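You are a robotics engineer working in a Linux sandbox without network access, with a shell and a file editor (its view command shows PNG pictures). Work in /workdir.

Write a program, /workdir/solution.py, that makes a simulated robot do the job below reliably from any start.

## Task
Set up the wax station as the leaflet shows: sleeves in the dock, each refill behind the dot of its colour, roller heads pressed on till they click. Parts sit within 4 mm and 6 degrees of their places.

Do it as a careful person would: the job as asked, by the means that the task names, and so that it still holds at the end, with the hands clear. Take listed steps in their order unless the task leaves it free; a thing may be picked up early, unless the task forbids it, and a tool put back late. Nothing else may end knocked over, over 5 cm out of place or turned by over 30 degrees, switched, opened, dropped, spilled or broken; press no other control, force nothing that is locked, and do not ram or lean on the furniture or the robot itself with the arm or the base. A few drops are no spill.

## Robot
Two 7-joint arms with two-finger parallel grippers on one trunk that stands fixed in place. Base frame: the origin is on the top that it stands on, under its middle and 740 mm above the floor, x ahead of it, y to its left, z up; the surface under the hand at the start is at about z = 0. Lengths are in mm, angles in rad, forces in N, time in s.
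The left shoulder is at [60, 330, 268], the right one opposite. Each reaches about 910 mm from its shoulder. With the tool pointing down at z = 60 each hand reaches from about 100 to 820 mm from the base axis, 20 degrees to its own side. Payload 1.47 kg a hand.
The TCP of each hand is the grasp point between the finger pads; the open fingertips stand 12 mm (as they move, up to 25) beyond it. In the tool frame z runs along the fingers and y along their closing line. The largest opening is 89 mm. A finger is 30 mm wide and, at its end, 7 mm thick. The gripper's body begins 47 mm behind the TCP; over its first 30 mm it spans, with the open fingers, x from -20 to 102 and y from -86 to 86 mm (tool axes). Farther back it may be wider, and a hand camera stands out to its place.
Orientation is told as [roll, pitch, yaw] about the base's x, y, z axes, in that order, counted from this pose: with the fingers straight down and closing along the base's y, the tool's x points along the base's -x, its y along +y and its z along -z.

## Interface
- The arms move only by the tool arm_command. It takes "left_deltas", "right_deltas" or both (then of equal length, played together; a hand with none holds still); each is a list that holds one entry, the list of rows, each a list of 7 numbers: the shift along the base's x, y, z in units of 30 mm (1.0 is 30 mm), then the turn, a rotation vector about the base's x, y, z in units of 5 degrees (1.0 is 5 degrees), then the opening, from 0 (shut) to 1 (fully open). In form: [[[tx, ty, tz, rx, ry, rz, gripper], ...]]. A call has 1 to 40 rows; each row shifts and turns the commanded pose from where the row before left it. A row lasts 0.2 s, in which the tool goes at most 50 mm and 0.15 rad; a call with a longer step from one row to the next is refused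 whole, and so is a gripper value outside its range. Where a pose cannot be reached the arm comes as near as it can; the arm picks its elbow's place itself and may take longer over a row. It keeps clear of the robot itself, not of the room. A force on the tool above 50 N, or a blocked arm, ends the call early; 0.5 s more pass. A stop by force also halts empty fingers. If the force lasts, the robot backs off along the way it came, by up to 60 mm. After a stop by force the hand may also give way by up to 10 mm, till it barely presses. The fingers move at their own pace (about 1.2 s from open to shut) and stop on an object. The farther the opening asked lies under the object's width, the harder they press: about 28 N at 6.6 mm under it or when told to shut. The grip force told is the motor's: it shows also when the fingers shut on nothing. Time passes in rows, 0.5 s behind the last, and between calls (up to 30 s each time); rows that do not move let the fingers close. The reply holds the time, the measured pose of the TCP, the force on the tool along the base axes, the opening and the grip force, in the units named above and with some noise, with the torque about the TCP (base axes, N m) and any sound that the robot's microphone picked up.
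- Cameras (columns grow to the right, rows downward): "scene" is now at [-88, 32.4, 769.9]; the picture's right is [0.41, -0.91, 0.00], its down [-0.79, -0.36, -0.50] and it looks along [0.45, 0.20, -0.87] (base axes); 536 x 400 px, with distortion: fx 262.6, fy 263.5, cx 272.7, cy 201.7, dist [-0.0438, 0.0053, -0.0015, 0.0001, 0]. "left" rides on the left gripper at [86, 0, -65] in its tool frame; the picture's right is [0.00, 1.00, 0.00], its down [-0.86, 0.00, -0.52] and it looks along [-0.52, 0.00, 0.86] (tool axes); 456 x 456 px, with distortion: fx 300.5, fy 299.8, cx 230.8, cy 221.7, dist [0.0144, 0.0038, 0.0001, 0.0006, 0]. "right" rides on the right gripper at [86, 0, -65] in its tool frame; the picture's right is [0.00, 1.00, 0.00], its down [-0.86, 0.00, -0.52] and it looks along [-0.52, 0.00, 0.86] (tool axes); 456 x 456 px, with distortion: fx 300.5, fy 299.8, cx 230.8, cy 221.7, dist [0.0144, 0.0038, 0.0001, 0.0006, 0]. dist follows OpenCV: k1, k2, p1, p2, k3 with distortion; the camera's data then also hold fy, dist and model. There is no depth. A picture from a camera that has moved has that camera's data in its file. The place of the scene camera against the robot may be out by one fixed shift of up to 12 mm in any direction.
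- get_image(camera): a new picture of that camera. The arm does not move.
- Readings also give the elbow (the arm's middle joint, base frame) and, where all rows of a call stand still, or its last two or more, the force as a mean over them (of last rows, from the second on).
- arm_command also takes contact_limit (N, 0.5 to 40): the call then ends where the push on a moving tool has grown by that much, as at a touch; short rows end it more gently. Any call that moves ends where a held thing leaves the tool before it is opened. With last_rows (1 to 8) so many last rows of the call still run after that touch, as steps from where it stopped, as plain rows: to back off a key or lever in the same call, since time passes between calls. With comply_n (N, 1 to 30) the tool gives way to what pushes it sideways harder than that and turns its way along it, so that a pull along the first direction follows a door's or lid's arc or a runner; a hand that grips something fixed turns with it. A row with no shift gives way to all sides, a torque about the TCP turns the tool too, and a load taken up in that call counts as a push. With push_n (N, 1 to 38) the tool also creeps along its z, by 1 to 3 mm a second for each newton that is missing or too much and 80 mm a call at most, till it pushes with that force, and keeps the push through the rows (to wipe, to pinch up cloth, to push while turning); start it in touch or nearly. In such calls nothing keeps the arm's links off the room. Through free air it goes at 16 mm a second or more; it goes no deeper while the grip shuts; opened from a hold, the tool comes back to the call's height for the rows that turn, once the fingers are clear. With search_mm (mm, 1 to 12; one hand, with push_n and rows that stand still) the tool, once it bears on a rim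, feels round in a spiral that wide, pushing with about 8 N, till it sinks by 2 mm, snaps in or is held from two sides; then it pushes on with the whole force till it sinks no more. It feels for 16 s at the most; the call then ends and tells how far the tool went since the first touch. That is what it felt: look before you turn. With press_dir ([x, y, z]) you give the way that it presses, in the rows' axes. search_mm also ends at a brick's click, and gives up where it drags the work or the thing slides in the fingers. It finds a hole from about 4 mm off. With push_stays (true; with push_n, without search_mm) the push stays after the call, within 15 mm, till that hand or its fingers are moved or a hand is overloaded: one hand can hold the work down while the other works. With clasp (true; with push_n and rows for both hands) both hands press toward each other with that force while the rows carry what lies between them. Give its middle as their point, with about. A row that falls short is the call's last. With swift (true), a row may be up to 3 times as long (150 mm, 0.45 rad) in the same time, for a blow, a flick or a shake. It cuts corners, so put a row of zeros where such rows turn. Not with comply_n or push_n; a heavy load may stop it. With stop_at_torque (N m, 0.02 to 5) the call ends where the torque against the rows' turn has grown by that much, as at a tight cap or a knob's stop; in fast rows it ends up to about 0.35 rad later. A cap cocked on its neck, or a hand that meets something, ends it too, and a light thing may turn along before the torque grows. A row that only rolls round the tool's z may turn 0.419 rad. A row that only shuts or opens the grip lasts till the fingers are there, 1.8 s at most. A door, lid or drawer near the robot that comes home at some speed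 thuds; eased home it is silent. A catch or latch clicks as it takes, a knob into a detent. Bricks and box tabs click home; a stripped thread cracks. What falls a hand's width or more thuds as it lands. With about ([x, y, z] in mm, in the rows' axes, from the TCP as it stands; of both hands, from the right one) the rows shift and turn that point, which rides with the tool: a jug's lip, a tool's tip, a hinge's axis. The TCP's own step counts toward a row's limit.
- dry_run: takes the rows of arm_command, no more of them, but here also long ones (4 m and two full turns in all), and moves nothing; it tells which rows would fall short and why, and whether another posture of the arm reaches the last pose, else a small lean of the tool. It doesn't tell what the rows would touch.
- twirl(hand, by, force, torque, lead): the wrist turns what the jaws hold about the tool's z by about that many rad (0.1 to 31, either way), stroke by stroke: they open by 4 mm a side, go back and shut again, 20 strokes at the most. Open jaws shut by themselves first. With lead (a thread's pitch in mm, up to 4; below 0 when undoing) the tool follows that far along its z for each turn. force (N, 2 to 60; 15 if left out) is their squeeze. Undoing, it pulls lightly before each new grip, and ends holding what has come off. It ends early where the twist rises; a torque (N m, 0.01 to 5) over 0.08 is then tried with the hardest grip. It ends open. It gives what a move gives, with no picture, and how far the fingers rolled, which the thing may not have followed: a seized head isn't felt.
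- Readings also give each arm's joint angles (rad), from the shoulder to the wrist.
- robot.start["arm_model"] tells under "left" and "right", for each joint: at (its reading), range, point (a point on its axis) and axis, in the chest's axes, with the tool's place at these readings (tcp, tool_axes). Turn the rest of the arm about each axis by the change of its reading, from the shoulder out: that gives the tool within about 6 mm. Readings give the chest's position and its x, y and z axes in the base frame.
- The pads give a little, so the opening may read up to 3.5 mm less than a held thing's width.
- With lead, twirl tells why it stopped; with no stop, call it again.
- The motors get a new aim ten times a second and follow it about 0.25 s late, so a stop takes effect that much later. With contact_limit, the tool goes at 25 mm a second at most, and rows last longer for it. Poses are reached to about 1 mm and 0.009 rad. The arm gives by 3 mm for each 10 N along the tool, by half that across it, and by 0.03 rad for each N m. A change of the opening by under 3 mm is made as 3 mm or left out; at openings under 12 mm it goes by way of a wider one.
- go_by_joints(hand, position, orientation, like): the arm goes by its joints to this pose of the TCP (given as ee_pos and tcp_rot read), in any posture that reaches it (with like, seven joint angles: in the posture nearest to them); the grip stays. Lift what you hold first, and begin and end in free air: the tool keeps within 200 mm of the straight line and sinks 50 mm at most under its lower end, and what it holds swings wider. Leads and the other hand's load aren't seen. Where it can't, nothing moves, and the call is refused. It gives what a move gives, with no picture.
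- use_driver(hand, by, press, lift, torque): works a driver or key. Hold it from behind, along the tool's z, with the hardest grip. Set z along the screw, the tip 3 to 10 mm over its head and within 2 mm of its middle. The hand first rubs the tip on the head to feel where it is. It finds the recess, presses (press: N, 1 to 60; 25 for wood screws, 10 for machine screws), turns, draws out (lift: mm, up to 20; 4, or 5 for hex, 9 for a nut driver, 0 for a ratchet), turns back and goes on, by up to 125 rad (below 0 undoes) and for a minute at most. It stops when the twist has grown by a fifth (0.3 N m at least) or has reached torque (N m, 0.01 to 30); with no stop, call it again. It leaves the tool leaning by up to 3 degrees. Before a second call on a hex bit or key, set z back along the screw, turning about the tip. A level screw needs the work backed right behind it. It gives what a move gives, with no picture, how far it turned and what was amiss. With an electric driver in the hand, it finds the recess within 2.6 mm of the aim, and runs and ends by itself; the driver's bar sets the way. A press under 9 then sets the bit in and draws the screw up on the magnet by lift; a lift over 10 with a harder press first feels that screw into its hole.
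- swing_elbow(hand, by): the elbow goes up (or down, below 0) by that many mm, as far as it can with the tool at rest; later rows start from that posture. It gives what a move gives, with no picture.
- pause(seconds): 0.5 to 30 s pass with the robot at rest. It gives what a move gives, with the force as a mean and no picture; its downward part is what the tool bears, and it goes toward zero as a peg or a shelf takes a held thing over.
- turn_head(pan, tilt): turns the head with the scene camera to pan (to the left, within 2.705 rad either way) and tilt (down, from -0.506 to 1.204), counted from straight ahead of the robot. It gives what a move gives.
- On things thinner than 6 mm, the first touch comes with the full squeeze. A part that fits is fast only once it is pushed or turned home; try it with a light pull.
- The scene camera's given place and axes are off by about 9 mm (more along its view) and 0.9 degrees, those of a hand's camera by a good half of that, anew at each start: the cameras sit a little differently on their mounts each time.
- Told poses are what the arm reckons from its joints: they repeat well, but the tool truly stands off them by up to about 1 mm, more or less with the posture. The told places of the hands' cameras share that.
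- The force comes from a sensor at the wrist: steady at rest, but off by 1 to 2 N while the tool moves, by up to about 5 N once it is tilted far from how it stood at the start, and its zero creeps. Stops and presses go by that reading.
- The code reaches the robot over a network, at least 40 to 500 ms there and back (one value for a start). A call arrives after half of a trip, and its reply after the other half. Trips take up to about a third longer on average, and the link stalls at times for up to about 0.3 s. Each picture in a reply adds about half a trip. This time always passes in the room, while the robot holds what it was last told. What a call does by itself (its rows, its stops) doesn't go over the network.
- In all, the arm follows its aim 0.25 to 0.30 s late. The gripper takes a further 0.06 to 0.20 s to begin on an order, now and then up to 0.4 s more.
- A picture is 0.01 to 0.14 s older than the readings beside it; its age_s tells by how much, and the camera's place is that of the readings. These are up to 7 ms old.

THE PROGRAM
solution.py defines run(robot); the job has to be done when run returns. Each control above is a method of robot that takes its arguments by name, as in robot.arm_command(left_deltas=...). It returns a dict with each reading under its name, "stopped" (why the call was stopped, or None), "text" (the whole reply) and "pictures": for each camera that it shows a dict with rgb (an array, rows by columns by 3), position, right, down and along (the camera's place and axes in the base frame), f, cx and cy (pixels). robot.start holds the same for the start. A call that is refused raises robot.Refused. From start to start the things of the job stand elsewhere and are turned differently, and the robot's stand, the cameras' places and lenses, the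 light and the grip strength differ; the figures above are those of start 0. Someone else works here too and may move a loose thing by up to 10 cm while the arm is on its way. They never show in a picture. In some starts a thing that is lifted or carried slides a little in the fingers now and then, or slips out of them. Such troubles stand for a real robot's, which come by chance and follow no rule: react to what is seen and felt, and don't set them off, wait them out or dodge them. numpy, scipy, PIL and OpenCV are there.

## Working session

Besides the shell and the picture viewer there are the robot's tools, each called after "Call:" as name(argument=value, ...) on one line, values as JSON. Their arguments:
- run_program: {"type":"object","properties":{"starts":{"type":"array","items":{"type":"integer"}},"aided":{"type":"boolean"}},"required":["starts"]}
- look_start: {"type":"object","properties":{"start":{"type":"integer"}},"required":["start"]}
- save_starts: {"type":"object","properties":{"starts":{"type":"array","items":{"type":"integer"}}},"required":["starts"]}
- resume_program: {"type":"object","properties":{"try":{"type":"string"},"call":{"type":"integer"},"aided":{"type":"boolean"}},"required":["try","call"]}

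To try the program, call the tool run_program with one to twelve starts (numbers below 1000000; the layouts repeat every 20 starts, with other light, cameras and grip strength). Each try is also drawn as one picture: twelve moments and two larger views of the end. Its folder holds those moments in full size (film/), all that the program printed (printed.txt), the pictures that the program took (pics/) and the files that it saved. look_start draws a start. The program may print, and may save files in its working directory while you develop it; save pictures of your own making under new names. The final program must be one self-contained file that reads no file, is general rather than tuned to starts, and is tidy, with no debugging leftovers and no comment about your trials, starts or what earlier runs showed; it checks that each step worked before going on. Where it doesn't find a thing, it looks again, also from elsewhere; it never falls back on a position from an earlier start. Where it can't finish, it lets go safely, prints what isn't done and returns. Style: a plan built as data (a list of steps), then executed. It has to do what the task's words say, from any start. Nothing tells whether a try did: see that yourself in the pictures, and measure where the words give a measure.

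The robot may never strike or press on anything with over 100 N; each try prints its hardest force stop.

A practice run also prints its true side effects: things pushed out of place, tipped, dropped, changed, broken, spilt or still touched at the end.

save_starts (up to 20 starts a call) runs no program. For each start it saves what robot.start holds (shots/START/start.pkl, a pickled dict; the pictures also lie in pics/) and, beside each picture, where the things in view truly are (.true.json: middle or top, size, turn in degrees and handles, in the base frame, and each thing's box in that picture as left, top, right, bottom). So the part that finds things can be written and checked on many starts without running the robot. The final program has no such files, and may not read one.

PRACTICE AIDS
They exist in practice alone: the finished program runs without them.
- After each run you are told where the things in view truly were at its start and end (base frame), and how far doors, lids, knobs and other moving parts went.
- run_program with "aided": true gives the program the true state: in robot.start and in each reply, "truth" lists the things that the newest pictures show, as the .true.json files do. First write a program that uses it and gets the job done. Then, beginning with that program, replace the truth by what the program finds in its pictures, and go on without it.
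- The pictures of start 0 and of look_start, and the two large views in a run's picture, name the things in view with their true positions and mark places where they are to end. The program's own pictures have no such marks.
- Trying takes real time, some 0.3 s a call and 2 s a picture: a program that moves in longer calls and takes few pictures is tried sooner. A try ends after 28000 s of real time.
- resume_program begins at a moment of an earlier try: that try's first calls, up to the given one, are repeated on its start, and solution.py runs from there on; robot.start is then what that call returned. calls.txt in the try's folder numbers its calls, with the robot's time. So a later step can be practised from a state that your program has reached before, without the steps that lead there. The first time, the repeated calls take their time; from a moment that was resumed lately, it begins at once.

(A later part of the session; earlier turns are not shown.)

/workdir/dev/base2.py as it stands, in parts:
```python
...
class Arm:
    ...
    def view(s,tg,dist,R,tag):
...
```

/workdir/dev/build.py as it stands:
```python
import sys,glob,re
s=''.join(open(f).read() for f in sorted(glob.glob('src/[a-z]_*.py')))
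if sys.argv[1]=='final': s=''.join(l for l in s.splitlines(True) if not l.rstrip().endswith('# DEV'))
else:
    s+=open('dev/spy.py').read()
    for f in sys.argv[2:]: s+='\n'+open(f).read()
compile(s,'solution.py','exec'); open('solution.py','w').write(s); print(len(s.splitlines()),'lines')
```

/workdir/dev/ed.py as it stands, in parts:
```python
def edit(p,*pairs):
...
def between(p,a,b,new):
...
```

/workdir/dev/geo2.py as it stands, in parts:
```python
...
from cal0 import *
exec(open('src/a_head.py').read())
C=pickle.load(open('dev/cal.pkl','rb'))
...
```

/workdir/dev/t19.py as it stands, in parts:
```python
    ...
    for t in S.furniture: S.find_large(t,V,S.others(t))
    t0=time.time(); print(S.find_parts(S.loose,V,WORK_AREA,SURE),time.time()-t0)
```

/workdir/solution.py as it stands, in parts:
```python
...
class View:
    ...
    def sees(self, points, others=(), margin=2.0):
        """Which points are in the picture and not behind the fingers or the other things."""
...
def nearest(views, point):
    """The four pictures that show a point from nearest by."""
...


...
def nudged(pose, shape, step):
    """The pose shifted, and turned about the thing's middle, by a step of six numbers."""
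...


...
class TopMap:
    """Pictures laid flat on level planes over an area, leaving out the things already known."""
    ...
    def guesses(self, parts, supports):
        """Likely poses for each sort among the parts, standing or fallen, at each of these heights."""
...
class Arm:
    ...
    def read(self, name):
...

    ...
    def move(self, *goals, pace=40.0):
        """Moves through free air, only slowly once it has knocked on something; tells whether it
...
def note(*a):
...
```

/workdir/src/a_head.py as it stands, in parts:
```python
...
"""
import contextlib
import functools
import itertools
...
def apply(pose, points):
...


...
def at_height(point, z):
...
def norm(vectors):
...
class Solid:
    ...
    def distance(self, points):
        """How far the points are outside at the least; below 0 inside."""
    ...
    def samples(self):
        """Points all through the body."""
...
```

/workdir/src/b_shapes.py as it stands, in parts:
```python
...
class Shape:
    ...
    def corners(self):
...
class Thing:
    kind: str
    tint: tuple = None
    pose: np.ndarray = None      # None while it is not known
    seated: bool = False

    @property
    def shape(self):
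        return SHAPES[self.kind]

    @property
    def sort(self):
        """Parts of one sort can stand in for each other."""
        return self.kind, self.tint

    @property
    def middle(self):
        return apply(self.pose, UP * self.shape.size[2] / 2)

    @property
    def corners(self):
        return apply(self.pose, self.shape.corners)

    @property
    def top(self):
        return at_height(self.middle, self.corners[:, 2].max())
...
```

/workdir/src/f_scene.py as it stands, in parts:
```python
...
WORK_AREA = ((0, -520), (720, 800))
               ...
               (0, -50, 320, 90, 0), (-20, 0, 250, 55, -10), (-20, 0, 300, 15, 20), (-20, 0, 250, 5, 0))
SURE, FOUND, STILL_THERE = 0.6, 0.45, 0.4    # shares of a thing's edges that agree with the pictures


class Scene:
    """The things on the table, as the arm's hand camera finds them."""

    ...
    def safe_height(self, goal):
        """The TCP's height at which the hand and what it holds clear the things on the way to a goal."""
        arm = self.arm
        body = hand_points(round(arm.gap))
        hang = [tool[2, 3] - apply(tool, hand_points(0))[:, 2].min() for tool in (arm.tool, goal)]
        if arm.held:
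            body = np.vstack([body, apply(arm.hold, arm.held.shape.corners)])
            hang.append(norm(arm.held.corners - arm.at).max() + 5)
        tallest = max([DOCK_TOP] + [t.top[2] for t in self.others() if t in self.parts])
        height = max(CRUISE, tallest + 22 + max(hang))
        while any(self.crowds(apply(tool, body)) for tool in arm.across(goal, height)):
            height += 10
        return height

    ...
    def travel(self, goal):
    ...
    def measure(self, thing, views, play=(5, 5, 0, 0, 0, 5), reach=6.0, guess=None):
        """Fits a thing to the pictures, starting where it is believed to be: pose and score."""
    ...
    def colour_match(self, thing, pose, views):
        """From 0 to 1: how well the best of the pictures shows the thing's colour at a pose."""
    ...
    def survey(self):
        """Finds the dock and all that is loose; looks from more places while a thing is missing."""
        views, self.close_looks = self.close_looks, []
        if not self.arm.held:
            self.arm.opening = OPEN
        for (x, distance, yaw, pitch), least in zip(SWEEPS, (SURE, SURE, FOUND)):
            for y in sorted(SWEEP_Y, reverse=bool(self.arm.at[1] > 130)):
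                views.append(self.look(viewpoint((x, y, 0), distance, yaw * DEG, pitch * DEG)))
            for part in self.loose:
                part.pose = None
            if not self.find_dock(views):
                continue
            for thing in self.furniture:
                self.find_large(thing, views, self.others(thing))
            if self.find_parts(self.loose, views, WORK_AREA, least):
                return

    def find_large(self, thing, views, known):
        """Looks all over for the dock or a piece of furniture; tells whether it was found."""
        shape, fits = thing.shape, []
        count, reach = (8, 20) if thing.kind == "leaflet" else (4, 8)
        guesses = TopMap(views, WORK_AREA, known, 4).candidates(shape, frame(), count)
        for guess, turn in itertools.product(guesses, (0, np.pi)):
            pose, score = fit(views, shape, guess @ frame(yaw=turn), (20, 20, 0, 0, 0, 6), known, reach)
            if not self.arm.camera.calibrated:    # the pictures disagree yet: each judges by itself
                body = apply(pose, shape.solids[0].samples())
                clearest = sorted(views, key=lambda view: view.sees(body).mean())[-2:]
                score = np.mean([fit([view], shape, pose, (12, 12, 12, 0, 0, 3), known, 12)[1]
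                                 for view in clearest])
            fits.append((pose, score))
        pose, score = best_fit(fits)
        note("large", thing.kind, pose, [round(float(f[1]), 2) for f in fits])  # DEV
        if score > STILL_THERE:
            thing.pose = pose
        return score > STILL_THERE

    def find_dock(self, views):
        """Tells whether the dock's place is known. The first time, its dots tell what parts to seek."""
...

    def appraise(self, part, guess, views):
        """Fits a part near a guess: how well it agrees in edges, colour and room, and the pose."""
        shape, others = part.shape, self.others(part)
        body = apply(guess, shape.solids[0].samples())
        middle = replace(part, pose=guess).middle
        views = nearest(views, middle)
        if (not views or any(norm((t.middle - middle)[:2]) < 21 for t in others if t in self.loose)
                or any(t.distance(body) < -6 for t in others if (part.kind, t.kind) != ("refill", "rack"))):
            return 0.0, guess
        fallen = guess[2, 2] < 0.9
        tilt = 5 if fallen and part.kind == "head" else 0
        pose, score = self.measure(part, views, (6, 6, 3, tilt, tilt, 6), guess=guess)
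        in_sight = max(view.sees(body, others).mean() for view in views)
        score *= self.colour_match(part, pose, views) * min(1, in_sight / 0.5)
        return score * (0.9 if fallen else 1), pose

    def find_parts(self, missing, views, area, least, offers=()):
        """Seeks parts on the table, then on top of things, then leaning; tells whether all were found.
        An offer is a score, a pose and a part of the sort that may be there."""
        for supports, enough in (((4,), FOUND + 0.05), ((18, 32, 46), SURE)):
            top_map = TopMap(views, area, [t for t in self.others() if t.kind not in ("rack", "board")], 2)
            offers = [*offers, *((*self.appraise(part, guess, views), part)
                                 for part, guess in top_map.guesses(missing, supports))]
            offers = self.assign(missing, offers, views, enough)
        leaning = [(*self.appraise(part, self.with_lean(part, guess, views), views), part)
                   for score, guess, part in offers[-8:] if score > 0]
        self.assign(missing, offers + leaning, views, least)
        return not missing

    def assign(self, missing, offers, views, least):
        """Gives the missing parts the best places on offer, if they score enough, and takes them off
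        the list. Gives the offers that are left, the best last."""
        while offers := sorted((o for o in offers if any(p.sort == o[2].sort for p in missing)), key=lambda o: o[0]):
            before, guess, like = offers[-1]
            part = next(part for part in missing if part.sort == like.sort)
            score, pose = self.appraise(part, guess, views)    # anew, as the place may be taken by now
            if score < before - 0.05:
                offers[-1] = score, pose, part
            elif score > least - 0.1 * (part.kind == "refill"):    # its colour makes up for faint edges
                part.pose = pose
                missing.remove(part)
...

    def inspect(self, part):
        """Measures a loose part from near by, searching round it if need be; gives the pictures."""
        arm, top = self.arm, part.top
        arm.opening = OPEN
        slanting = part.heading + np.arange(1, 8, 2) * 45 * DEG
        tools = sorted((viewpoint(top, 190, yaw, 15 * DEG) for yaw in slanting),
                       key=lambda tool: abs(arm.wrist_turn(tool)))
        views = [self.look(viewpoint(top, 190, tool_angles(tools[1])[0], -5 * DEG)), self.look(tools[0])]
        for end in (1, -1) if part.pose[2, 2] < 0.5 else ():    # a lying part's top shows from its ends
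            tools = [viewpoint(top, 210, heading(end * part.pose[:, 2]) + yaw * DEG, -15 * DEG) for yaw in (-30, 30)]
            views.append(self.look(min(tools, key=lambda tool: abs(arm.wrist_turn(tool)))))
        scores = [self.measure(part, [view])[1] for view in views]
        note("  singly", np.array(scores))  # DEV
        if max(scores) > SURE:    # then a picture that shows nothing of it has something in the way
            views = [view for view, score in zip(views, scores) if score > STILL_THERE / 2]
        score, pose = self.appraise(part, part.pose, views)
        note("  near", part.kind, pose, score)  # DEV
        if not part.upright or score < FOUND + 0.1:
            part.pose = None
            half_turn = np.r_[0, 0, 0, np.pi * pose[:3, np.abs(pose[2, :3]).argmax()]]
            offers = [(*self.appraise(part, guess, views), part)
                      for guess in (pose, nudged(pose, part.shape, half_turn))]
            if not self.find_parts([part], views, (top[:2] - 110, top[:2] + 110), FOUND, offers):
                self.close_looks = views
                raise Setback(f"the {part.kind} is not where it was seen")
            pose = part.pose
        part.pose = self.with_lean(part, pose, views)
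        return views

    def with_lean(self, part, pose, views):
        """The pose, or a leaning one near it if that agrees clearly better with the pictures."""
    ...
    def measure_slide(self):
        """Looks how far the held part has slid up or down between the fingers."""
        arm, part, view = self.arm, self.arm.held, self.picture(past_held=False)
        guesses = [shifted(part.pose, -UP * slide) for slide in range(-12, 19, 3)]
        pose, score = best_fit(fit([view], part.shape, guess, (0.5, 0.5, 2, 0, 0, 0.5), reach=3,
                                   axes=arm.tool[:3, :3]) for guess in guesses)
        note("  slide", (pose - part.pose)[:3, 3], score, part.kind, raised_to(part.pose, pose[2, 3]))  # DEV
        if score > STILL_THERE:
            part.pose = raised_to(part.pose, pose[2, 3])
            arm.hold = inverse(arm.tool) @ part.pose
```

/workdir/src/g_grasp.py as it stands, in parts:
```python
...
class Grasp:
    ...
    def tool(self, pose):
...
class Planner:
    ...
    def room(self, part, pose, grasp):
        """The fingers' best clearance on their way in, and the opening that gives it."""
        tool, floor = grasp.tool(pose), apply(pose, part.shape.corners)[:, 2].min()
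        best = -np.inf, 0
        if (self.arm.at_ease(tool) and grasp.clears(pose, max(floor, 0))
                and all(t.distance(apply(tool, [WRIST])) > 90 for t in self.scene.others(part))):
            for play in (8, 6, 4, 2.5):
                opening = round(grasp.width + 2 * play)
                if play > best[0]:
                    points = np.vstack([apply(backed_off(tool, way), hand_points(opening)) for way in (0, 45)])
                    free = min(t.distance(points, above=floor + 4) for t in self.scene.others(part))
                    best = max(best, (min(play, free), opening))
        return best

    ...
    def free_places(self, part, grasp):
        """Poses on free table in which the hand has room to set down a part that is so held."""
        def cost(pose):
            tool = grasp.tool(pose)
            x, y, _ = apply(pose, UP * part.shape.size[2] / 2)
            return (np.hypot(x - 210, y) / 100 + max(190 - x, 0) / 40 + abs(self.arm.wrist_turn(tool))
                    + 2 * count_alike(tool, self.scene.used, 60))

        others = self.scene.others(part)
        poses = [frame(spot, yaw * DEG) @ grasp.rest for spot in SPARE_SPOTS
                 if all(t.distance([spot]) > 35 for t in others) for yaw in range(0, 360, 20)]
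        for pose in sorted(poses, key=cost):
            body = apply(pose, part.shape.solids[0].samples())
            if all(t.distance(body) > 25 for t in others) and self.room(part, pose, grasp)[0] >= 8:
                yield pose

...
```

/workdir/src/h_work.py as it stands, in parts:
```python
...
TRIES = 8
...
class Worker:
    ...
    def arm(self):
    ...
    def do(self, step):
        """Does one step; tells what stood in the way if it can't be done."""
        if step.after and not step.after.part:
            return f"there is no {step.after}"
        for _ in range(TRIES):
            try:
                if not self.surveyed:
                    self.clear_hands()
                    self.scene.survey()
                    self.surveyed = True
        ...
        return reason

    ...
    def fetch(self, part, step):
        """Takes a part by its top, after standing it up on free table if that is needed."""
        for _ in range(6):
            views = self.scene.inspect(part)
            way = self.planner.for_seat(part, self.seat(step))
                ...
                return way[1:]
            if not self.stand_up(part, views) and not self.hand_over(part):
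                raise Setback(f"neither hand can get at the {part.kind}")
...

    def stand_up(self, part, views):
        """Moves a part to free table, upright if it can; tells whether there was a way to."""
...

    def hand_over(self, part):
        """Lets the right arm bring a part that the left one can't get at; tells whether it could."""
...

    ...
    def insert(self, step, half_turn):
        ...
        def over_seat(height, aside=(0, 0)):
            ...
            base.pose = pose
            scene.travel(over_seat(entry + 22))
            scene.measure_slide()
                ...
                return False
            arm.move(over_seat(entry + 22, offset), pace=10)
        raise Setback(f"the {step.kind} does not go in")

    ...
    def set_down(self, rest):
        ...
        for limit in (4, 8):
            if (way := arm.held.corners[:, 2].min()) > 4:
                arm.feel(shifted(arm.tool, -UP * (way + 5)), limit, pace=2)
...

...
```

```bash
cd /workdir && cp -r src src_bak31 && python3 - <<'EOF'
exec(open('dev/ed.py').read())
edit('f_scene.py',
 'for slide in range(-12, 19, 3)]', 'for slide in range(-12, 31, 3)]',
 'hang.append(norm(arm.held.corners - arm.at).max() + 5)', 'hang.append(norm(arm.held.corners - arm.at).max() + 10)',
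 '''            for part in self.loose:
                part.pose = None
            if not self.find_dock(views):
                continue
            for thing in self.furniture:
                self.find_large(thing, views, self.others(thing))
            if self.find_parts(self.loose, views, WORK_AREA, least):
                return
''', '''            last_seen = [(part, part.pose) for part in self.loose if part.pose is not None]
            for part in self.loose:
                part.pose = None
            if not self.find_dock(views):
                continue
            for thing in self.furniture:
                self.find_large(thing, views, self.others(thing))
            offers = [self.appraise(part, pose, views) for part, pose in last_seen]
            if self.find_parts(self.loose, views, WORK_AREA, least, offers):
                return
''')
between('f_scene.py','    def appraise(','    def inspect(','''    def appraise(self, part, guess, views):
        """Fits a part near a guess and scores its edges, its colour and whether it can rest there."""
        others, there = self.others(part), replace(part, pose=guess)
        views, body = nearest(views, there.middle), there.body
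        if (not views or any(norm((t.middle - there.middle)[:2]) < 21 for t in others if t in self.loose)
                or any(t.distance(body) < -6 for t in others if (part.kind, t.kind) != ("refill", "rack"))):
            return Offer(0.0, guess, part)
        fallen = guess[2, 2] < 0.9
        tilt = 5 if fallen and part.kind == "head" else 0
        there.pose, score = self.measure(part, views, (6, 6, 3, tilt, tilt, 6), guess=guess)
        in_sight = max(view.sees(body, others).mean() for view in views)
        score *= self.colour_match(part, there.pose, views) * min(1, in_sight / 0.5)
        afloat = there.bottom[2] > 14 and all(t.distance([there.bottom]) > 6 for t in others)
        return Offer(score * (0.9 if fallen else 1) * (0.8 if afloat else 1), there.pose, part)

    def find_parts(self, missing, views, area, least, offers):
        """Seeks parts on the table, then on top of things, then leaning; tells whether all were found."""
        for supports, enough in (((4,), FOUND + 0.05), ((18, 32, 46), SURE)):
            top_map = TopMap(views, area, [t for t in self.others() if t.kind not in ("rack", "board")], 2)
            offers += [self.appraise(part, guess, views) for part, guess in top_map.guesses(missing, supports)]
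            offers = self.assign(missing, offers, views, enough)
        offers += [self.appraise(part, self.with_lean(part, guess, views), views)
                   for score, guess, part in offers[-8:] if score > 0]
        self.assign(missing, offers, views, least)
        return not missing

    def assign(self, missing, offers, views, least):
        """Gives the missing parts the best places on offer, if they score enough, and takes them off
        the list. Gives the offers that are left, the best last."""
        while True:
            wanted = {part.sort: part for part in missing}
            offers = sorted((o for o in offers if o.part.sort in wanted), key=lambda o: o.score)
            if not offers:
                return offers
            best = offers[-1]
            score, pose, part = self.appraise(wanted[best.part.sort], best.pose, views)
            if score < best.score - 0.05:    # the place has been taken meanwhile
                offers[-1] = Offer(score, pose, part)
            elif score > least - 0.1 * (part.kind == "refill"):    # its colour makes up for faint edges
                part.pose = pose
                missing.remove(part)
                note("found", part.kind, pose, score)  # DEV
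            else:
                return offers

''')
edit('f_scene.py',
 'score, pose = self.appraise(part, part.pose, views)', 'score, pose, _ = self.appraise(part, part.pose, views)',
 '''            offers = [(*self.appraise(part, guess, views), part)
                      for guess in (pose, nudged(pose, part.shape, half_turn))]
''','''            offers = [self.appraise(part, guess, views) for guess in (pose, nudged(pose, part.shape, half_turn))]
''',
 '''agree with the pictures


class Scene''','''agree with the pictures
Offer = collections.namedtuple("Offer", "score pose part")    # a place where such a part may be


class Scene''',
 'body = apply(pose, shape.solids[0].samples())\n                clearest','body = replace(thing, pose=pose).body\n                clearest')
edit('a_head.py','import contextlib\n','import collections\nimport contextlib\n')
edit('b_shapes.py','''    @property
    def top(self):
        return at_height(self.middle, self.corners[:, 2].max())
''','''    @property
    def body(self):
        return apply(self.pose, self.shape.solids[0].samples())

    @property
    def top(self):
        return at_height(self.middle, self.corners[:, 2].max())

    @property
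    def bottom(self):
        return at_height(self.middle, self.corners[:, 2].min())
''')
edit('g_grasp.py','body = apply(pose, part.shape.solids[0].samples())','body = replace(part, pose=pose).body',
 'grasp.tool(pose), apply(pose, part.shape.corners)[:, 2].min()','grasp.tool(pose), replace(part, pose=pose).bottom[2]')
edit('h_work.py','for _ in range(6):\n            views','for _ in range(TRIES):\n            views',
 'if not self.stand_up(part, views) and not self.hand_over(part):','if not (self.stand_up(part, views) or self.make_room(part) or self.hand_over(part)):',
 '''    def hand_over(self, part):''','''    def make_room(self, part):
        """Moves away a loose part that crowds this one; tells whether there was a way to."""
        gaps = {t: t.distance(part.body) for t in self.scene.others(part) if t in self.scene.loose}
        return any(self.stand_up(t, self.scene.inspect(t)) for t in sorted(gaps, key=gaps.get) if gaps[t] < 30)

    def hand_over(self, part):''',
 'scene.travel(over_seat(entry + 22))','scene.travel(over_seat(entry + 32))',
 'arm.move(over_seat(entry + 22, offset), pace=10)','arm.move(over_seat(entry + 32, offset), pace=10)',
 'if (way := arm.held.corners[:, 2].min()) > 4:','if (way := arm.held.bottom[2]) > 4:')
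EOF
sed -i 's/S.find_parts(S.loose,V,WORK_AREA,SURE)/S.find_parts(S.loose,V,WORK_AREA,SURE,[])/' dev/t19.py
python3 dev/build.py dev && python3 -m pyflakes solution.py 2>&1 | head; python3 -c "import solution"
```

```text
1516 lines
python3.13: No module named pyflakes
```

Call:
run_program(starts=[124,125,126,127,128,129,130,131,132,133,134,135], aided=true)

```text
start 124: the program ran to its end; ended at 591 s after 284 calls; force stops 0; side effects: none; picture: runs/032_start124/film.png
truly, at the start (base frame, mm): wax heater dock middle [383.0, 184.0, 23.0], turned -95.0 degrees; heater sleeve middle [295.0, 554.0, 56.0], turned -76.0 degrees; honey wax refill middle [360.0, -90.0, 66.0], turned -90.0 degrees; heater sleeve middle [326.0, 484.0, 56.0], turned 12.0 degrees; aloe wax refill middle [360.0, -162.0, 66.0], turned -90.0 degrees; heater sleeve middle [337.0, 383.0, 56.0], turned -76.0 degrees; berry wax refill middle [360.0, -18.0, 66.0], turned -90.0 degrees; roller head middle [280.0, -10.0, 21.0], turned -90.0 degrees; roller head middle [280.0, -90.0, 21.0], turned -90.0 degrees; roller head middle [280.0, -170.0, 21.0], turned -90.0 degrees; wax station leaflet middle [567.0, 144.0, 133.0], turned -89.0 degrees; wax refill board middle [320.0, -90.0, 15.0], turned -90.0 degrees
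truly, at the end (base frame, mm): wax heater dock middle [383.0, 184.0, 23.0], turned -95.0 degrees; heater sleeve middle [385.0, 106.0, 68.0], turned -95.0 degrees; honey wax refill middle [398.0, 261.0, 88.0], turned -95.0 degrees; heater sleeve middle [391.0, 184.0, 68.0], turned -95.0 degrees; aloe wax refill middle [391.0, 185.0, 88.0], turned -95.0 degrees; heater sleeve middle [398.0, 261.0, 68.0], turned -95.0 degrees; berry wax refill middle [386.0, 107.0, 88.0], turned -95.0 degrees; roller head middle [398.0, 262.0, 153.0], turned -94.0 degrees; roller head middle [386.0, 107.0, 153.0], turned -94.0 degrees; roller head middle [391.0, 185.0, 153.0], turned -95.0 degrees; heater sleeve board middle [316.0, 469.0, 3.0], turned -76.0 degrees

start 125: the program ran to its end; ended at 507 s after 290 calls; force stops 0; side effects: none; picture: runs/032_start125/film.png
truly, at the start (base frame, mm): wax heater dock middle [398.0, 134.0, 23.0], turned -92.0 degrees; heater sleeve middle [320.0, 508.0, 56.0], turned -90.0 degrees; honey wax refill middle [360.0, -140.0, 66.0], turned -90.0 degrees; heater sleeve middle [320.0, 420.0, 56.0], turned -90.0 degrees; aloe wax refill middle [360.0, -212.0, 66.0], turned -90.0 degrees; heater sleeve middle [320.0, 332.0, 56.0], turned -90.0 degrees; berry wax refill middle [360.0, -68.0, 66.0], turned -90.0 degrees; roller head middle [280.0, -60.0, 21.0], turned -90.0 degrees; roller head middle [280.0, -140.0, 21.0], turned -90.0 degrees; roller head middle [280.0, -220.0, 21.0], turned -90.0 degrees; wax refill board middle [320.0, -140.0, 15.0], turned -90.0 degrees; wax station leaflet middle [573.0, 173.0, 133.0], turned -89.0 degrees; heater sleeve board middle [320.0, 420.0, 3.0], turned -90.0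 degrees
truly, at the end (base frame, mm): wax heater dock middle [398.0, 134.0, 23.0], turned -92.0 degrees; heater sleeve middle [404.0, 56.0, 68.0], turned -92.0 degrees; honey wax refill middle [408.0, 212.0, 88.0], turned -93.0 degrees; heater sleeve middle [406.0, 135.0, 68.0], turned -92.0 degrees; aloe wax refill middle [405.0, 135.0, 88.0], turned -92.0 degrees; heater sleeve middle [409.0, 212.0, 68.0], turned -92.0 degrees; berry wax refill middle [404.0, 56.0, 88.0], turned -92.0 degrees; roller head middle [408.0, 212.0, 153.0], turned -93.0 degrees; roller head middle [405.0, 135.0, 153.0], turned -92.0 degrees; roller head middle [404.0, 56.0, 153.0], turned -92.0 degrees; heater sleeve board middle [320.0, 420.0, 3.0], turned -90.0 degrees

start 126: the program ran to its end; ended at 711 s after 380 calls; force stops 0; side effects: none; picture: runs/032_start126/film.png
truly, at the start (base frame, mm): wax heater dock middle [399.0, 136.0, 23.0], turned -94.0 degrees; heater sleeve middle [320.0, 508.0, 56.0], turned -90.0 degrees; honey wax refill middle [360.0, -140.0, 66.0], turned -90.0 degrees; heater sleeve middle [301.0, 410.0, 56.0], turned 75.0 degrees; aloe wax refill middle [360.0, -212.0, 66.0], turned -90.0 degrees; heater sleeve middle [320.0, 332.0, 56.0], turned -90.0 degrees; berry wax refill middle [360.0, -68.0, 66.0], turned -90.0 degrees; roller head middle [280.0, -60.0, 21.0], turned -90.0 degrees; roller head middle [269.0, -130.0, 21.0], turned 2.0 degrees; roller head middle [280.0, -220.0, 21.0], turned -90.0 degrees; wax station leaflet middle [567.0, 108.0, 133.0], turned -90.0 degrees; wax refill board middle [320.0, -140.0, 15.0], turned -90.0 degrees; heater sleeve board middle [320.0, 420.0, 3.0], turned -90.0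 degrees
truly, at the end (base frame, mm): wax heater dock middle [399.0, 136.0, 23.0], turned -94.0 degrees; heater sleeve middle [408.0, 136.0, 68.0], turned 86.0 degrees; honey wax refill middle [413.0, 215.0, 88.0], turned -94.0 degrees; heater sleeve middle [401.0, 58.0, 68.0], turned -94.0 degrees; aloe wax refill middle [408.0, 137.0, 88.0], turned -94.0 degrees; heater sleeve middle [413.0, 214.0, 68.0], turned -94.0 degrees; berry wax refill middle [402.0, 59.0, 88.0], turned -94.0 degrees; roller head middle [413.0, 215.0, 153.0], turned -94.0 degrees; roller head middle [402.0, 59.0, 153.0], turned 86.0 degrees; roller head middle [408.0, 137.0, 153.0], turned -93.0 degrees; heater sleeve board middle [320.0, 420.0, 3.0], turned -90.0 degrees

start 127: the program ran to its end; ended at 485 s after 288 calls; force stops 0; side effects: none; picture: runs/032_start127/film.png
truly, at the start (base frame, mm): wax heater dock middle [346.0, 184.0, 23.0], turned -85.0 degrees; heater sleeve middle [305.0, 549.0, 56.0], turned 5.0 degrees; honey wax refill middle [360.0, -90.0, 66.0], turned -90.0 degrees; heater sleeve middle [320.0, 470.0, 56.0], turned -90.0 degrees; aloe wax refill middle [360.0, -162.0, 66.0], turned -90.0 degrees; heater sleeve middle [321.0, 362.0, 56.0], turned 105.0 degrees; berry wax refill middle [360.0, -18.0, 66.0], turned -90.0 degrees; roller head middle [280.0, -10.0, 21.0], turned -90.0 degrees; roller head middle [291.0, -86.0, 21.0], turned 85.0 degrees; roller head middle [280.0, -170.0, 21.0], turned -90.0 degrees; wax station leaflet middle [530.0, 174.0, 133.0], turned -92.0 degrees; wax refill board middle [320.0, -90.0, 15.0], turned -90.0 degrees; heater sleeve board middle [320.0, 470.0, 3.0], turned -90.0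 degrees
truly, at the end (base frame, mm): wax heater dock middle [346.0, 184.0, 23.0], turned -85.0 degrees; heater sleeve middle [347.0, 263.0, 68.0], turned -85.0 degrees; honey wax refill middle [348.0, 264.0, 88.0], turned -85.0 degrees; heater sleeve middle [362.0, 107.0, 68.0], turned -85.0 degrees; aloe wax refill middle [355.0, 186.0, 88.0], turned -85.0 degrees; heater sleeve middle [355.0, 185.0, 68.0], turned 95.0 degrees; berry wax refill middle [362.0, 108.0, 88.0], turned -85.0 degrees; roller head middle [355.0, 186.0, 153.0], turned -85.0 degrees; roller head middle [348.0, 264.0, 153.0], turned 95.0 degrees; roller head middle [362.0, 108.0, 153.0], turned -85.0 degrees; heater sleeve board middle [320.0, 470.0, 3.0], turned -90.0 degrees

start 128: the program ran to its end; ended at 482 s after 286 calls; force stops 0; side effects: none; picture: runs/032_start128/film.png
truly, at the start (base frame, mm): wax heater dock middle [338.0, 187.0, 23.0], turned -89.0 degrees; heater sleeve middle [305.0, 568.0, 56.0], turned -89.0 degrees; honey wax refill middle [360.0, -90.0, 66.0], turned -90.0 degrees; heater sleeve middle [321.0, 489.0, 56.0], turned -95.0 degrees; aloe wax refill middle [360.0, -162.0, 66.0], turned -90.0 degrees; heater sleeve middle [306.0, 380.0, 56.0], turned -129.0 degrees; berry wax refill middle [360.0, -18.0, 66.0], turned -90.0 degrees; roller head middle [280.0, -10.0, 21.0], turned -90.0 degrees; roller head middle [280.0, -90.0, 21.0], turned -90.0 degrees; roller head middle [280.0, -170.0, 21.0], turned -90.0 degrees; wax refill board middle [320.0, -90.0, 15.0], turned -90.0 degrees; wax station leaflet middle [551.0, 250.0, 133.0], turned -94.0 degrees
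truly, at the end (base frame, mm): wax heater dock middle [338.0, 187.0, 23.0], turned -89.0 degrees; heater sleeve middle [347.0, 109.0, 68.0], turned 91.0 degrees; honey wax refill middle [344.0, 264.0, 88.0], turned -89.0 degrees; heater sleeve middle [346.0, 187.0, 68.0], turned -89.0 degrees; aloe wax refill middle [346.0, 187.0, 88.0], turned -89.0 degrees; heater sleeve middle [344.0, 264.0, 68.0], turned 91.0 degrees; berry wax refill middle [347.0, 108.0, 88.0], turned -89.0 degrees; roller head middle [344.0, 264.0, 153.0], turned -89.0 degrees; roller head middle [345.0, 187.0, 153.0], turned -88.0 degrees; roller head middle [347.0, 108.0, 153.0], turned -88.0 degrees; heater sleeve board middle [306.0, 480.0, 3.0], turned -89.0 degrees

start 129: the program ran to its end; ended at 702 s after 393 calls; force stops 0; side effects: none; picture: runs/032_start129/film.png
truly, at the start (base frame, mm): wax heater dock middle [331.0, 192.0, 23.0], turned -96.0 degrees; heater sleeve middle [316.0, 562.0, 56.0], turned -88.0 degrees; honey wax refill middle [360.0, -90.0, 66.0], turned -90.0 degrees; heater sleeve middle [302.0, 484.0, 56.0], turned 170.0 degrees; aloe wax refill middle [360.0, -162.0, 66.0], turned -90.0 degrees; heater sleeve middle [323.0, 386.0, 56.0], turned -88.0 degrees; berry wax refill middle [360.0, -18.0, 66.0], turned -90.0 degrees; roller head middle [280.0, -10.0, 21.0], turned -90.0 degrees; roller head middle [280.0, -90.0, 21.0], turned -90.0 degrees; roller head middle [280.0, -170.0, 21.0], turned -90.0 degrees; wax station leaflet middle [543.0, 267.0, 133.0], turned -97.0 degrees; wax refill board middle [320.0, -90.0, 15.0], turned -90.0 degrees; heater sleeve board middle [320.0, 474.0, 3.0], turned -88.0 degrees
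truly, at the end (base frame, mm): wax heater dock middle [331.0, 192.0, 23.0], turned -96.0 degrees; heater sleeve middle [331.0, 113.0, 68.0], turned 84.0 degrees; honey wax refill middle [348.0, 267.0, 88.0], turned -97.0 degrees; heater sleeve middle [348.0, 268.0, 68.0], turned 84.0 degrees; aloe wax refill middle [340.0, 190.0, 88.0], turned -96.0 degrees; heater sleeve middle [339.0, 191.0, 68.0], turned -96.0 degrees; berry wax refill middle [331.0, 113.0, 88.0], turned -96.0 degrees; roller head middle [348.0, 267.0, 153.0], turned -97.0 degrees; roller head middle [340.0, 190.0, 153.0], turned -96.0 degrees; roller head middle [331.0, 113.0, 153.0], turned 84.0 degrees; heater sleeve board middle [320.0, 474.0, 3.0], turned -88.0 degrees

start 130: the program ran to its end; ended at 508 s after 288 calls; force stops 0; side effects: none; picture: runs/032_start130/film.png
truly, at the start (base frame, mm): wax heater dock middle [381.0, 188.0, 23.0], turned -86.0 degrees; heater sleeve middle [313.0, 569.0, 56.0], turned -94.0 degrees; honey wax refill middle [360.0, -90.0, 66.0], turned -90.0 degrees; heater sleeve middle [327.0, 491.0, 56.0], turned -166.0 degrees; aloe wax refill middle [360.0, -162.0, 66.0], turned -90.0 degrees; heater sleeve middle [296.0, 406.0, 56.0], turned -130.0 degrees; berry wax refill middle [360.0, -18.0, 66.0], turned -90.0 degrees; roller head middle [280.0, -10.0, 21.0], turned -90.0 degrees; roller head middle [280.0, -90.0, 21.0], turned -90.0 degrees; roller head middle [295.0, -189.0, 21.0], turned -179.0 degrees; wax station leaflet middle [561.0, 188.0, 133.0], turned -91.0 degrees; wax refill board middle [320.0, -90.0, 15.0], turned -90.0 degrees; heater sleeve board middle [307.0, 481.0, 3.0], turned -94.0 degrees
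truly, at the end (base frame, mm): wax heater dock middle [381.0, 188.0, 23.0], turned -86.0 degrees; heater sleeve middle [396.0, 111.0, 68.0], turned 94.0 degrees; honey wax refill middle [384.0, 266.0, 88.0], turned -86.0 degrees; heater sleeve middle [384.0, 266.0, 68.0], turned 94.0 degrees; aloe wax refill middle [389.0, 189.0, 88.0], turned -86.0 degrees; heater sleeve middle [390.0, 189.0, 68.0], turned 94.0 degrees; berry wax refill middle [396.0, 112.0, 88.0], turned -86.0 degrees; roller head middle [384.0, 266.0, 153.0], turned -86.0 degrees; roller head middle [389.0, 189.0, 153.0], turned -85.0 degrees; roller head middle [396.0, 112.0, 153.0], turned -86.0 degrees; heater sleeve board middle [307.0, 481.0, 3.0], turned -94.0 degrees

start 131: the program ran to its end; ended at 585 s after 316 calls; force stops 0; side effects: none; picture: runs/032_start131/film.png
truly, at the start (base frame, mm): wax heater dock middle [371.0, 192.0, 23.0], turned -109.0 degrees; heater sleeve middle [320.0, 558.0, 56.0], turned -90.0 degrees; honey wax refill middle [374.0, -93.0, 66.0], turned -85.0 degrees; heater sleeve middle [320.0, 470.0, 56.0], turned -90.0 degrees; aloe wax refill middle [381.0, -165.0, 66.0], turned -85.0 degrees; heater sleeve middle [300.0, 373.0, 56.0], turned -157.0 degrees; berry wax refill middle [368.0, -22.0, 66.0], turned -85.0 degrees; roller head middle [287.0, -21.0, 21.0], turned -85.0 degrees; roller head middle [295.0, -101.0, 21.0], turned -85.0 degrees; roller head middle [302.0, -180.0, 21.0], turned -85.0 degrees; wax refill board middle [335.0, -97.0, 15.0], turned -85.0 degrees; wax station leaflet middle [580.0, 188.0, 133.0], turned -92.0 degrees; heater sleeve board middle [320.0, 470.0, 3.0], turned -90.0 degrees
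truly, at the end (base frame, mm): wax heater dock middle [371.0, 192.0, 23.0], turned -109.0 degrees; heater sleeve middle [354.0, 115.0, 68.0], turned -109.0 degrees; honey wax refill middle [405.0, 263.0, 88.0], turned -109.0 degrees; heater sleeve middle [379.0, 188.0, 68.0], turned -109.0 degrees; aloe wax refill middle [380.0, 188.0, 88.0], turned -109.0 degrees; heater sleeve middle [405.0, 263.0, 68.0], turned 71.0 degrees; berry wax refill middle [354.0, 116.0, 88.0], turned -109.0 degrees; roller head middle [405.0, 263.0, 153.0], turned -109.0 degrees; roller head middle [380.0, 188.0, 153.0], turned -109.0 degrees; roller head middle [354.0, 116.0, 153.0], turned -109.0 degrees; heater sleeve board middle [320.0, 470.0, 3.0], turned -90.0 degrees

start 132: the program ran to its end; ended at 587 s after 296 calls; force stops 0; side effects: none; picture: runs/032_start132/film.png
truly, at the start (base frame, mm): wax heater dock middle [358.0, 201.0, 23.0], turned -87.0 degrees; heater sleeve middle [320.0, 558.0, 56.0], turned -90.0 degrees; honey wax refill middle [360.0, -90.0, 66.0], turned -90.0 degrees; heater sleeve middle [331.0, 475.0, 56.0], turned 175.0 degrees; aloe wax refill middle [360.0, -162.0, 66.0], turned -90.0 degrees; heater sleeve middle [327.0, 397.0, 56.0], turned 42.0 degrees; berry wax refill middle [360.0, -18.0, 66.0], turned -90.0 degrees; roller head middle [280.0, -10.0, 21.0], turned -90.0 degrees; roller head middle [280.0, -90.0, 21.0], turned -90.0 degrees; roller head middle [280.0, -170.0, 21.0], turned -90.0 degrees; wax station leaflet middle [566.0, 239.0, 133.0], turned -91.0 degrees; wax refill board middle [320.0, -90.0, 15.0], turned -90.0 degrees; heater sleeve board middle [320.0, 470.0, 3.0], turned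 -90.0 degrees
truly, at the end (base frame, mm): wax heater dock middle [358.0, 201.0, 23.0], turned -87.0 degrees; heater sleeve middle [369.0, 124.0, 68.0], turned 93.0 degrees; honey wax refill middle [362.0, 278.0, 88.0], turned -87.0 degrees; heater sleeve middle [363.0, 279.0, 68.0], turned 93.0 degrees; aloe wax refill middle [366.0, 203.0, 88.0], turned -87.0 degrees; heater sleeve middle [366.0, 202.0, 68.0], turned -87.0 degrees; berry wax refill middle [369.0, 124.0, 88.0], turned -87.0 degrees; roller head middle [362.0, 278.0, 153.0], turned -87.0 degrees; roller head middle [366.0, 203.0, 153.0], turned -88.0 degrees; roller head middle [369.0, 124.0, 153.0], turned -87.0 degrees; heater sleeve board middle [320.0, 470.0, 3.0], turned -90.0 degrees

start 133: the program ran to its end; ended at 551 s after 284 calls; force stops 0; side effects: none; picture: runs/032_start133/film.png
truly, at the start (base frame, mm): wax heater dock middle [322.0, 139.0, 23.0], turned -96.0 degrees; heater sleeve middle [320.0, 508.0, 56.0], turned -90.0 degrees; honey wax refill middle [360.0, -140.0, 66.0], turned -90.0 degrees; heater sleeve middle [320.0, 420.0, 56.0], turned -90.0 degrees; aloe wax refill middle [360.0, -212.0, 66.0], turned -90.0 degrees; heater sleeve middle [320.0, 332.0, 56.0], turned -90.0 degrees; berry wax refill middle [360.0, -68.0, 66.0], turned -90.0 degrees; roller head middle [280.0, -60.0, 21.0], turned -90.0 degrees; roller head middle [295.0, -142.0, 21.0], turned -78.0 degrees; roller head middle [280.0, -220.0, 21.0], turned -90.0 degrees; wax refill board middle [320.0, -140.0, 15.0], turned -90.0 degrees; wax station leaflet middle [588.0, 165.0, 133.0], turned -92.0 degrees; heater sleeve board middle [320.0, 420.0, 3.0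], turned -90.0 degrees
truly, at the end (base frame, mm): wax heater dock middle [322.0, 139.0, 23.0], turned -96.0 degrees; heater sleeve middle [323.0, 61.0, 68.0], turned -96.0 degrees; honey wax refill middle [338.0, 217.0, 88.0], turned -96.0 degrees; heater sleeve middle [331.0, 139.0, 68.0], turned -96.0 degrees; aloe wax refill middle [332.0, 139.0, 88.0], turned -96.0 degrees; heater sleeve middle [339.0, 216.0, 68.0], turned -96.0 degrees; berry wax refill middle [324.0, 62.0, 88.0], turned -96.0 degrees; roller head middle [338.0, 217.0, 153.0], turned -96.0 degrees; roller head middle [324.0, 62.0, 153.0], turned -96.0 degrees; roller head middle [332.0, 139.0, 153.0], turned -96.0 degrees; heater sleeve board middle [320.0, 420.0, 3.0], turned -90.0 degrees

start 134: the program ran to its end; ended at 685 s after 347 calls; force stops 0; side effects: none; picture: runs/032_start134/film.png
truly, at the start (base frame, mm): wax heater dock middle [347.0, 172.0, 23.0], turned -83.0 degrees; heater sleeve middle [320.0, 558.0, 56.0], turned -90.0 degrees; honey wax refill middle [360.0, -90.0, 66.0], turned -90.0 degrees; heater sleeve middle [314.0, 492.0, 56.0], turned -176.0 degrees; aloe wax refill middle [360.0, -162.0, 66.0], turned -90.0 degrees; heater sleeve middle [320.0, 382.0, 56.0], turned -90.0 degrees; berry wax refill middle [360.0, -18.0, 66.0], turned -90.0 degrees; roller head middle [280.0, -10.0, 21.0], turned -90.0 degrees; roller head middle [280.0, -90.0, 21.0], turned -90.0 degrees; roller head middle [280.0, -170.0, 21.0], turned -90.0 degrees; wax station leaflet middle [560.0, 278.0, 133.0], turned -100.0 degrees; wax refill board middle [320.0, -90.0, 15.0], turned -90.0 degrees; heater sleeve board middle [320.0, 470.0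, 3.0], turned -90.0 degrees
truly, at the end (base frame, mm): wax heater dock middle [347.0, 172.0, 23.0], turned -83.0 degrees; heater sleeve middle [355.0, 174.0, 68.0], turned 97.0 degrees; honey wax refill middle [347.0, 250.0, 88.0], turned -83.0 degrees; heater sleeve middle [365.0, 96.0, 68.0], turned 97.0 degrees; aloe wax refill middle [356.0, 175.0, 88.0], turned -83.0 degrees; heater sleeve middle [347.0, 250.0, 68.0], turned -83.0 degrees; berry wax refill middle [365.0, 97.0, 88.0], turned -83.0 degrees; roller head middle [347.0, 251.0, 154.0], turned -84.0 degrees; roller head middle [356.0, 175.0, 153.0], turned -84.0 degrees; roller head middle [365.0, 97.0, 153.0], turned -84.0 degrees; heater sleeve board middle [320.0, 470.0, 3.0], turned -90.0 degrees

start 135: the program ran to its end; ended at 580 s after 321 calls; force stops 0; side effects: none; picture: runs/032_start135/film.png
truly, at the start (base frame, mm): wax heater dock middle [397.0, 179.0, 23.0], turned -92.0 degrees; heater sleeve middle [320.0, 558.0, 56.0], turned -90.0 degrees; honey wax refill middle [360.0, -90.0, 66.0], turned -90.0 degrees; heater sleeve middle [320.0, 470.0, 56.0], turned -90.0 degrees; aloe wax refill middle [360.0, -162.0, 66.0], turned -90.0 degrees; heater sleeve middle [320.0, 382.0, 56.0], turned -90.0 degrees; berry wax refill middle [360.0, -18.0, 66.0], turned -90.0 degrees; roller head middle [280.0, -10.0, 21.0], turned -90.0 degrees; roller head middle [280.0, -90.0, 21.0], turned -90.0 degrees; roller head middle [280.0, -170.0, 21.0], turned -90.0 degrees; wax station leaflet middle [574.0, 197.0, 133.0], turned -89.0 degrees; wax refill board middle [320.0, -90.0, 15.0], turned -90.0 degrees; heater sleeve board middle [320.0, 470.0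, 3.0], turned -90.0 degrees
truly, at the end (base frame, mm): wax heater dock middle [397.0, 179.0, 23.0], turned -92.0 degrees; heater sleeve middle [405.0, 180.0, 68.0], turned 88.0 degrees; honey wax refill middle [407.0, 256.0, 88.0], turned -92.0 degrees; heater sleeve middle [402.0, 102.0, 68.0], turned -92.0 degrees; aloe wax refill middle [404.0, 181.0, 88.0], turned -92.0 degrees; heater sleeve middle [407.0, 257.0, 68.0], turned -92.0 degrees; berry wax refill middle [402.0, 102.0, 88.0], turned -92.0 degrees; roller head middle [407.0, 256.0, 153.0], turned -93.0 degrees; roller head middle [404.0, 181.0, 153.0], turned -92.0 degrees; roller head middle [402.0, 103.0, 153.0], turned -92.0 degrees; heater sleeve board middle [320.0, 470.0, 3.0], turned -90.0 degrees
```

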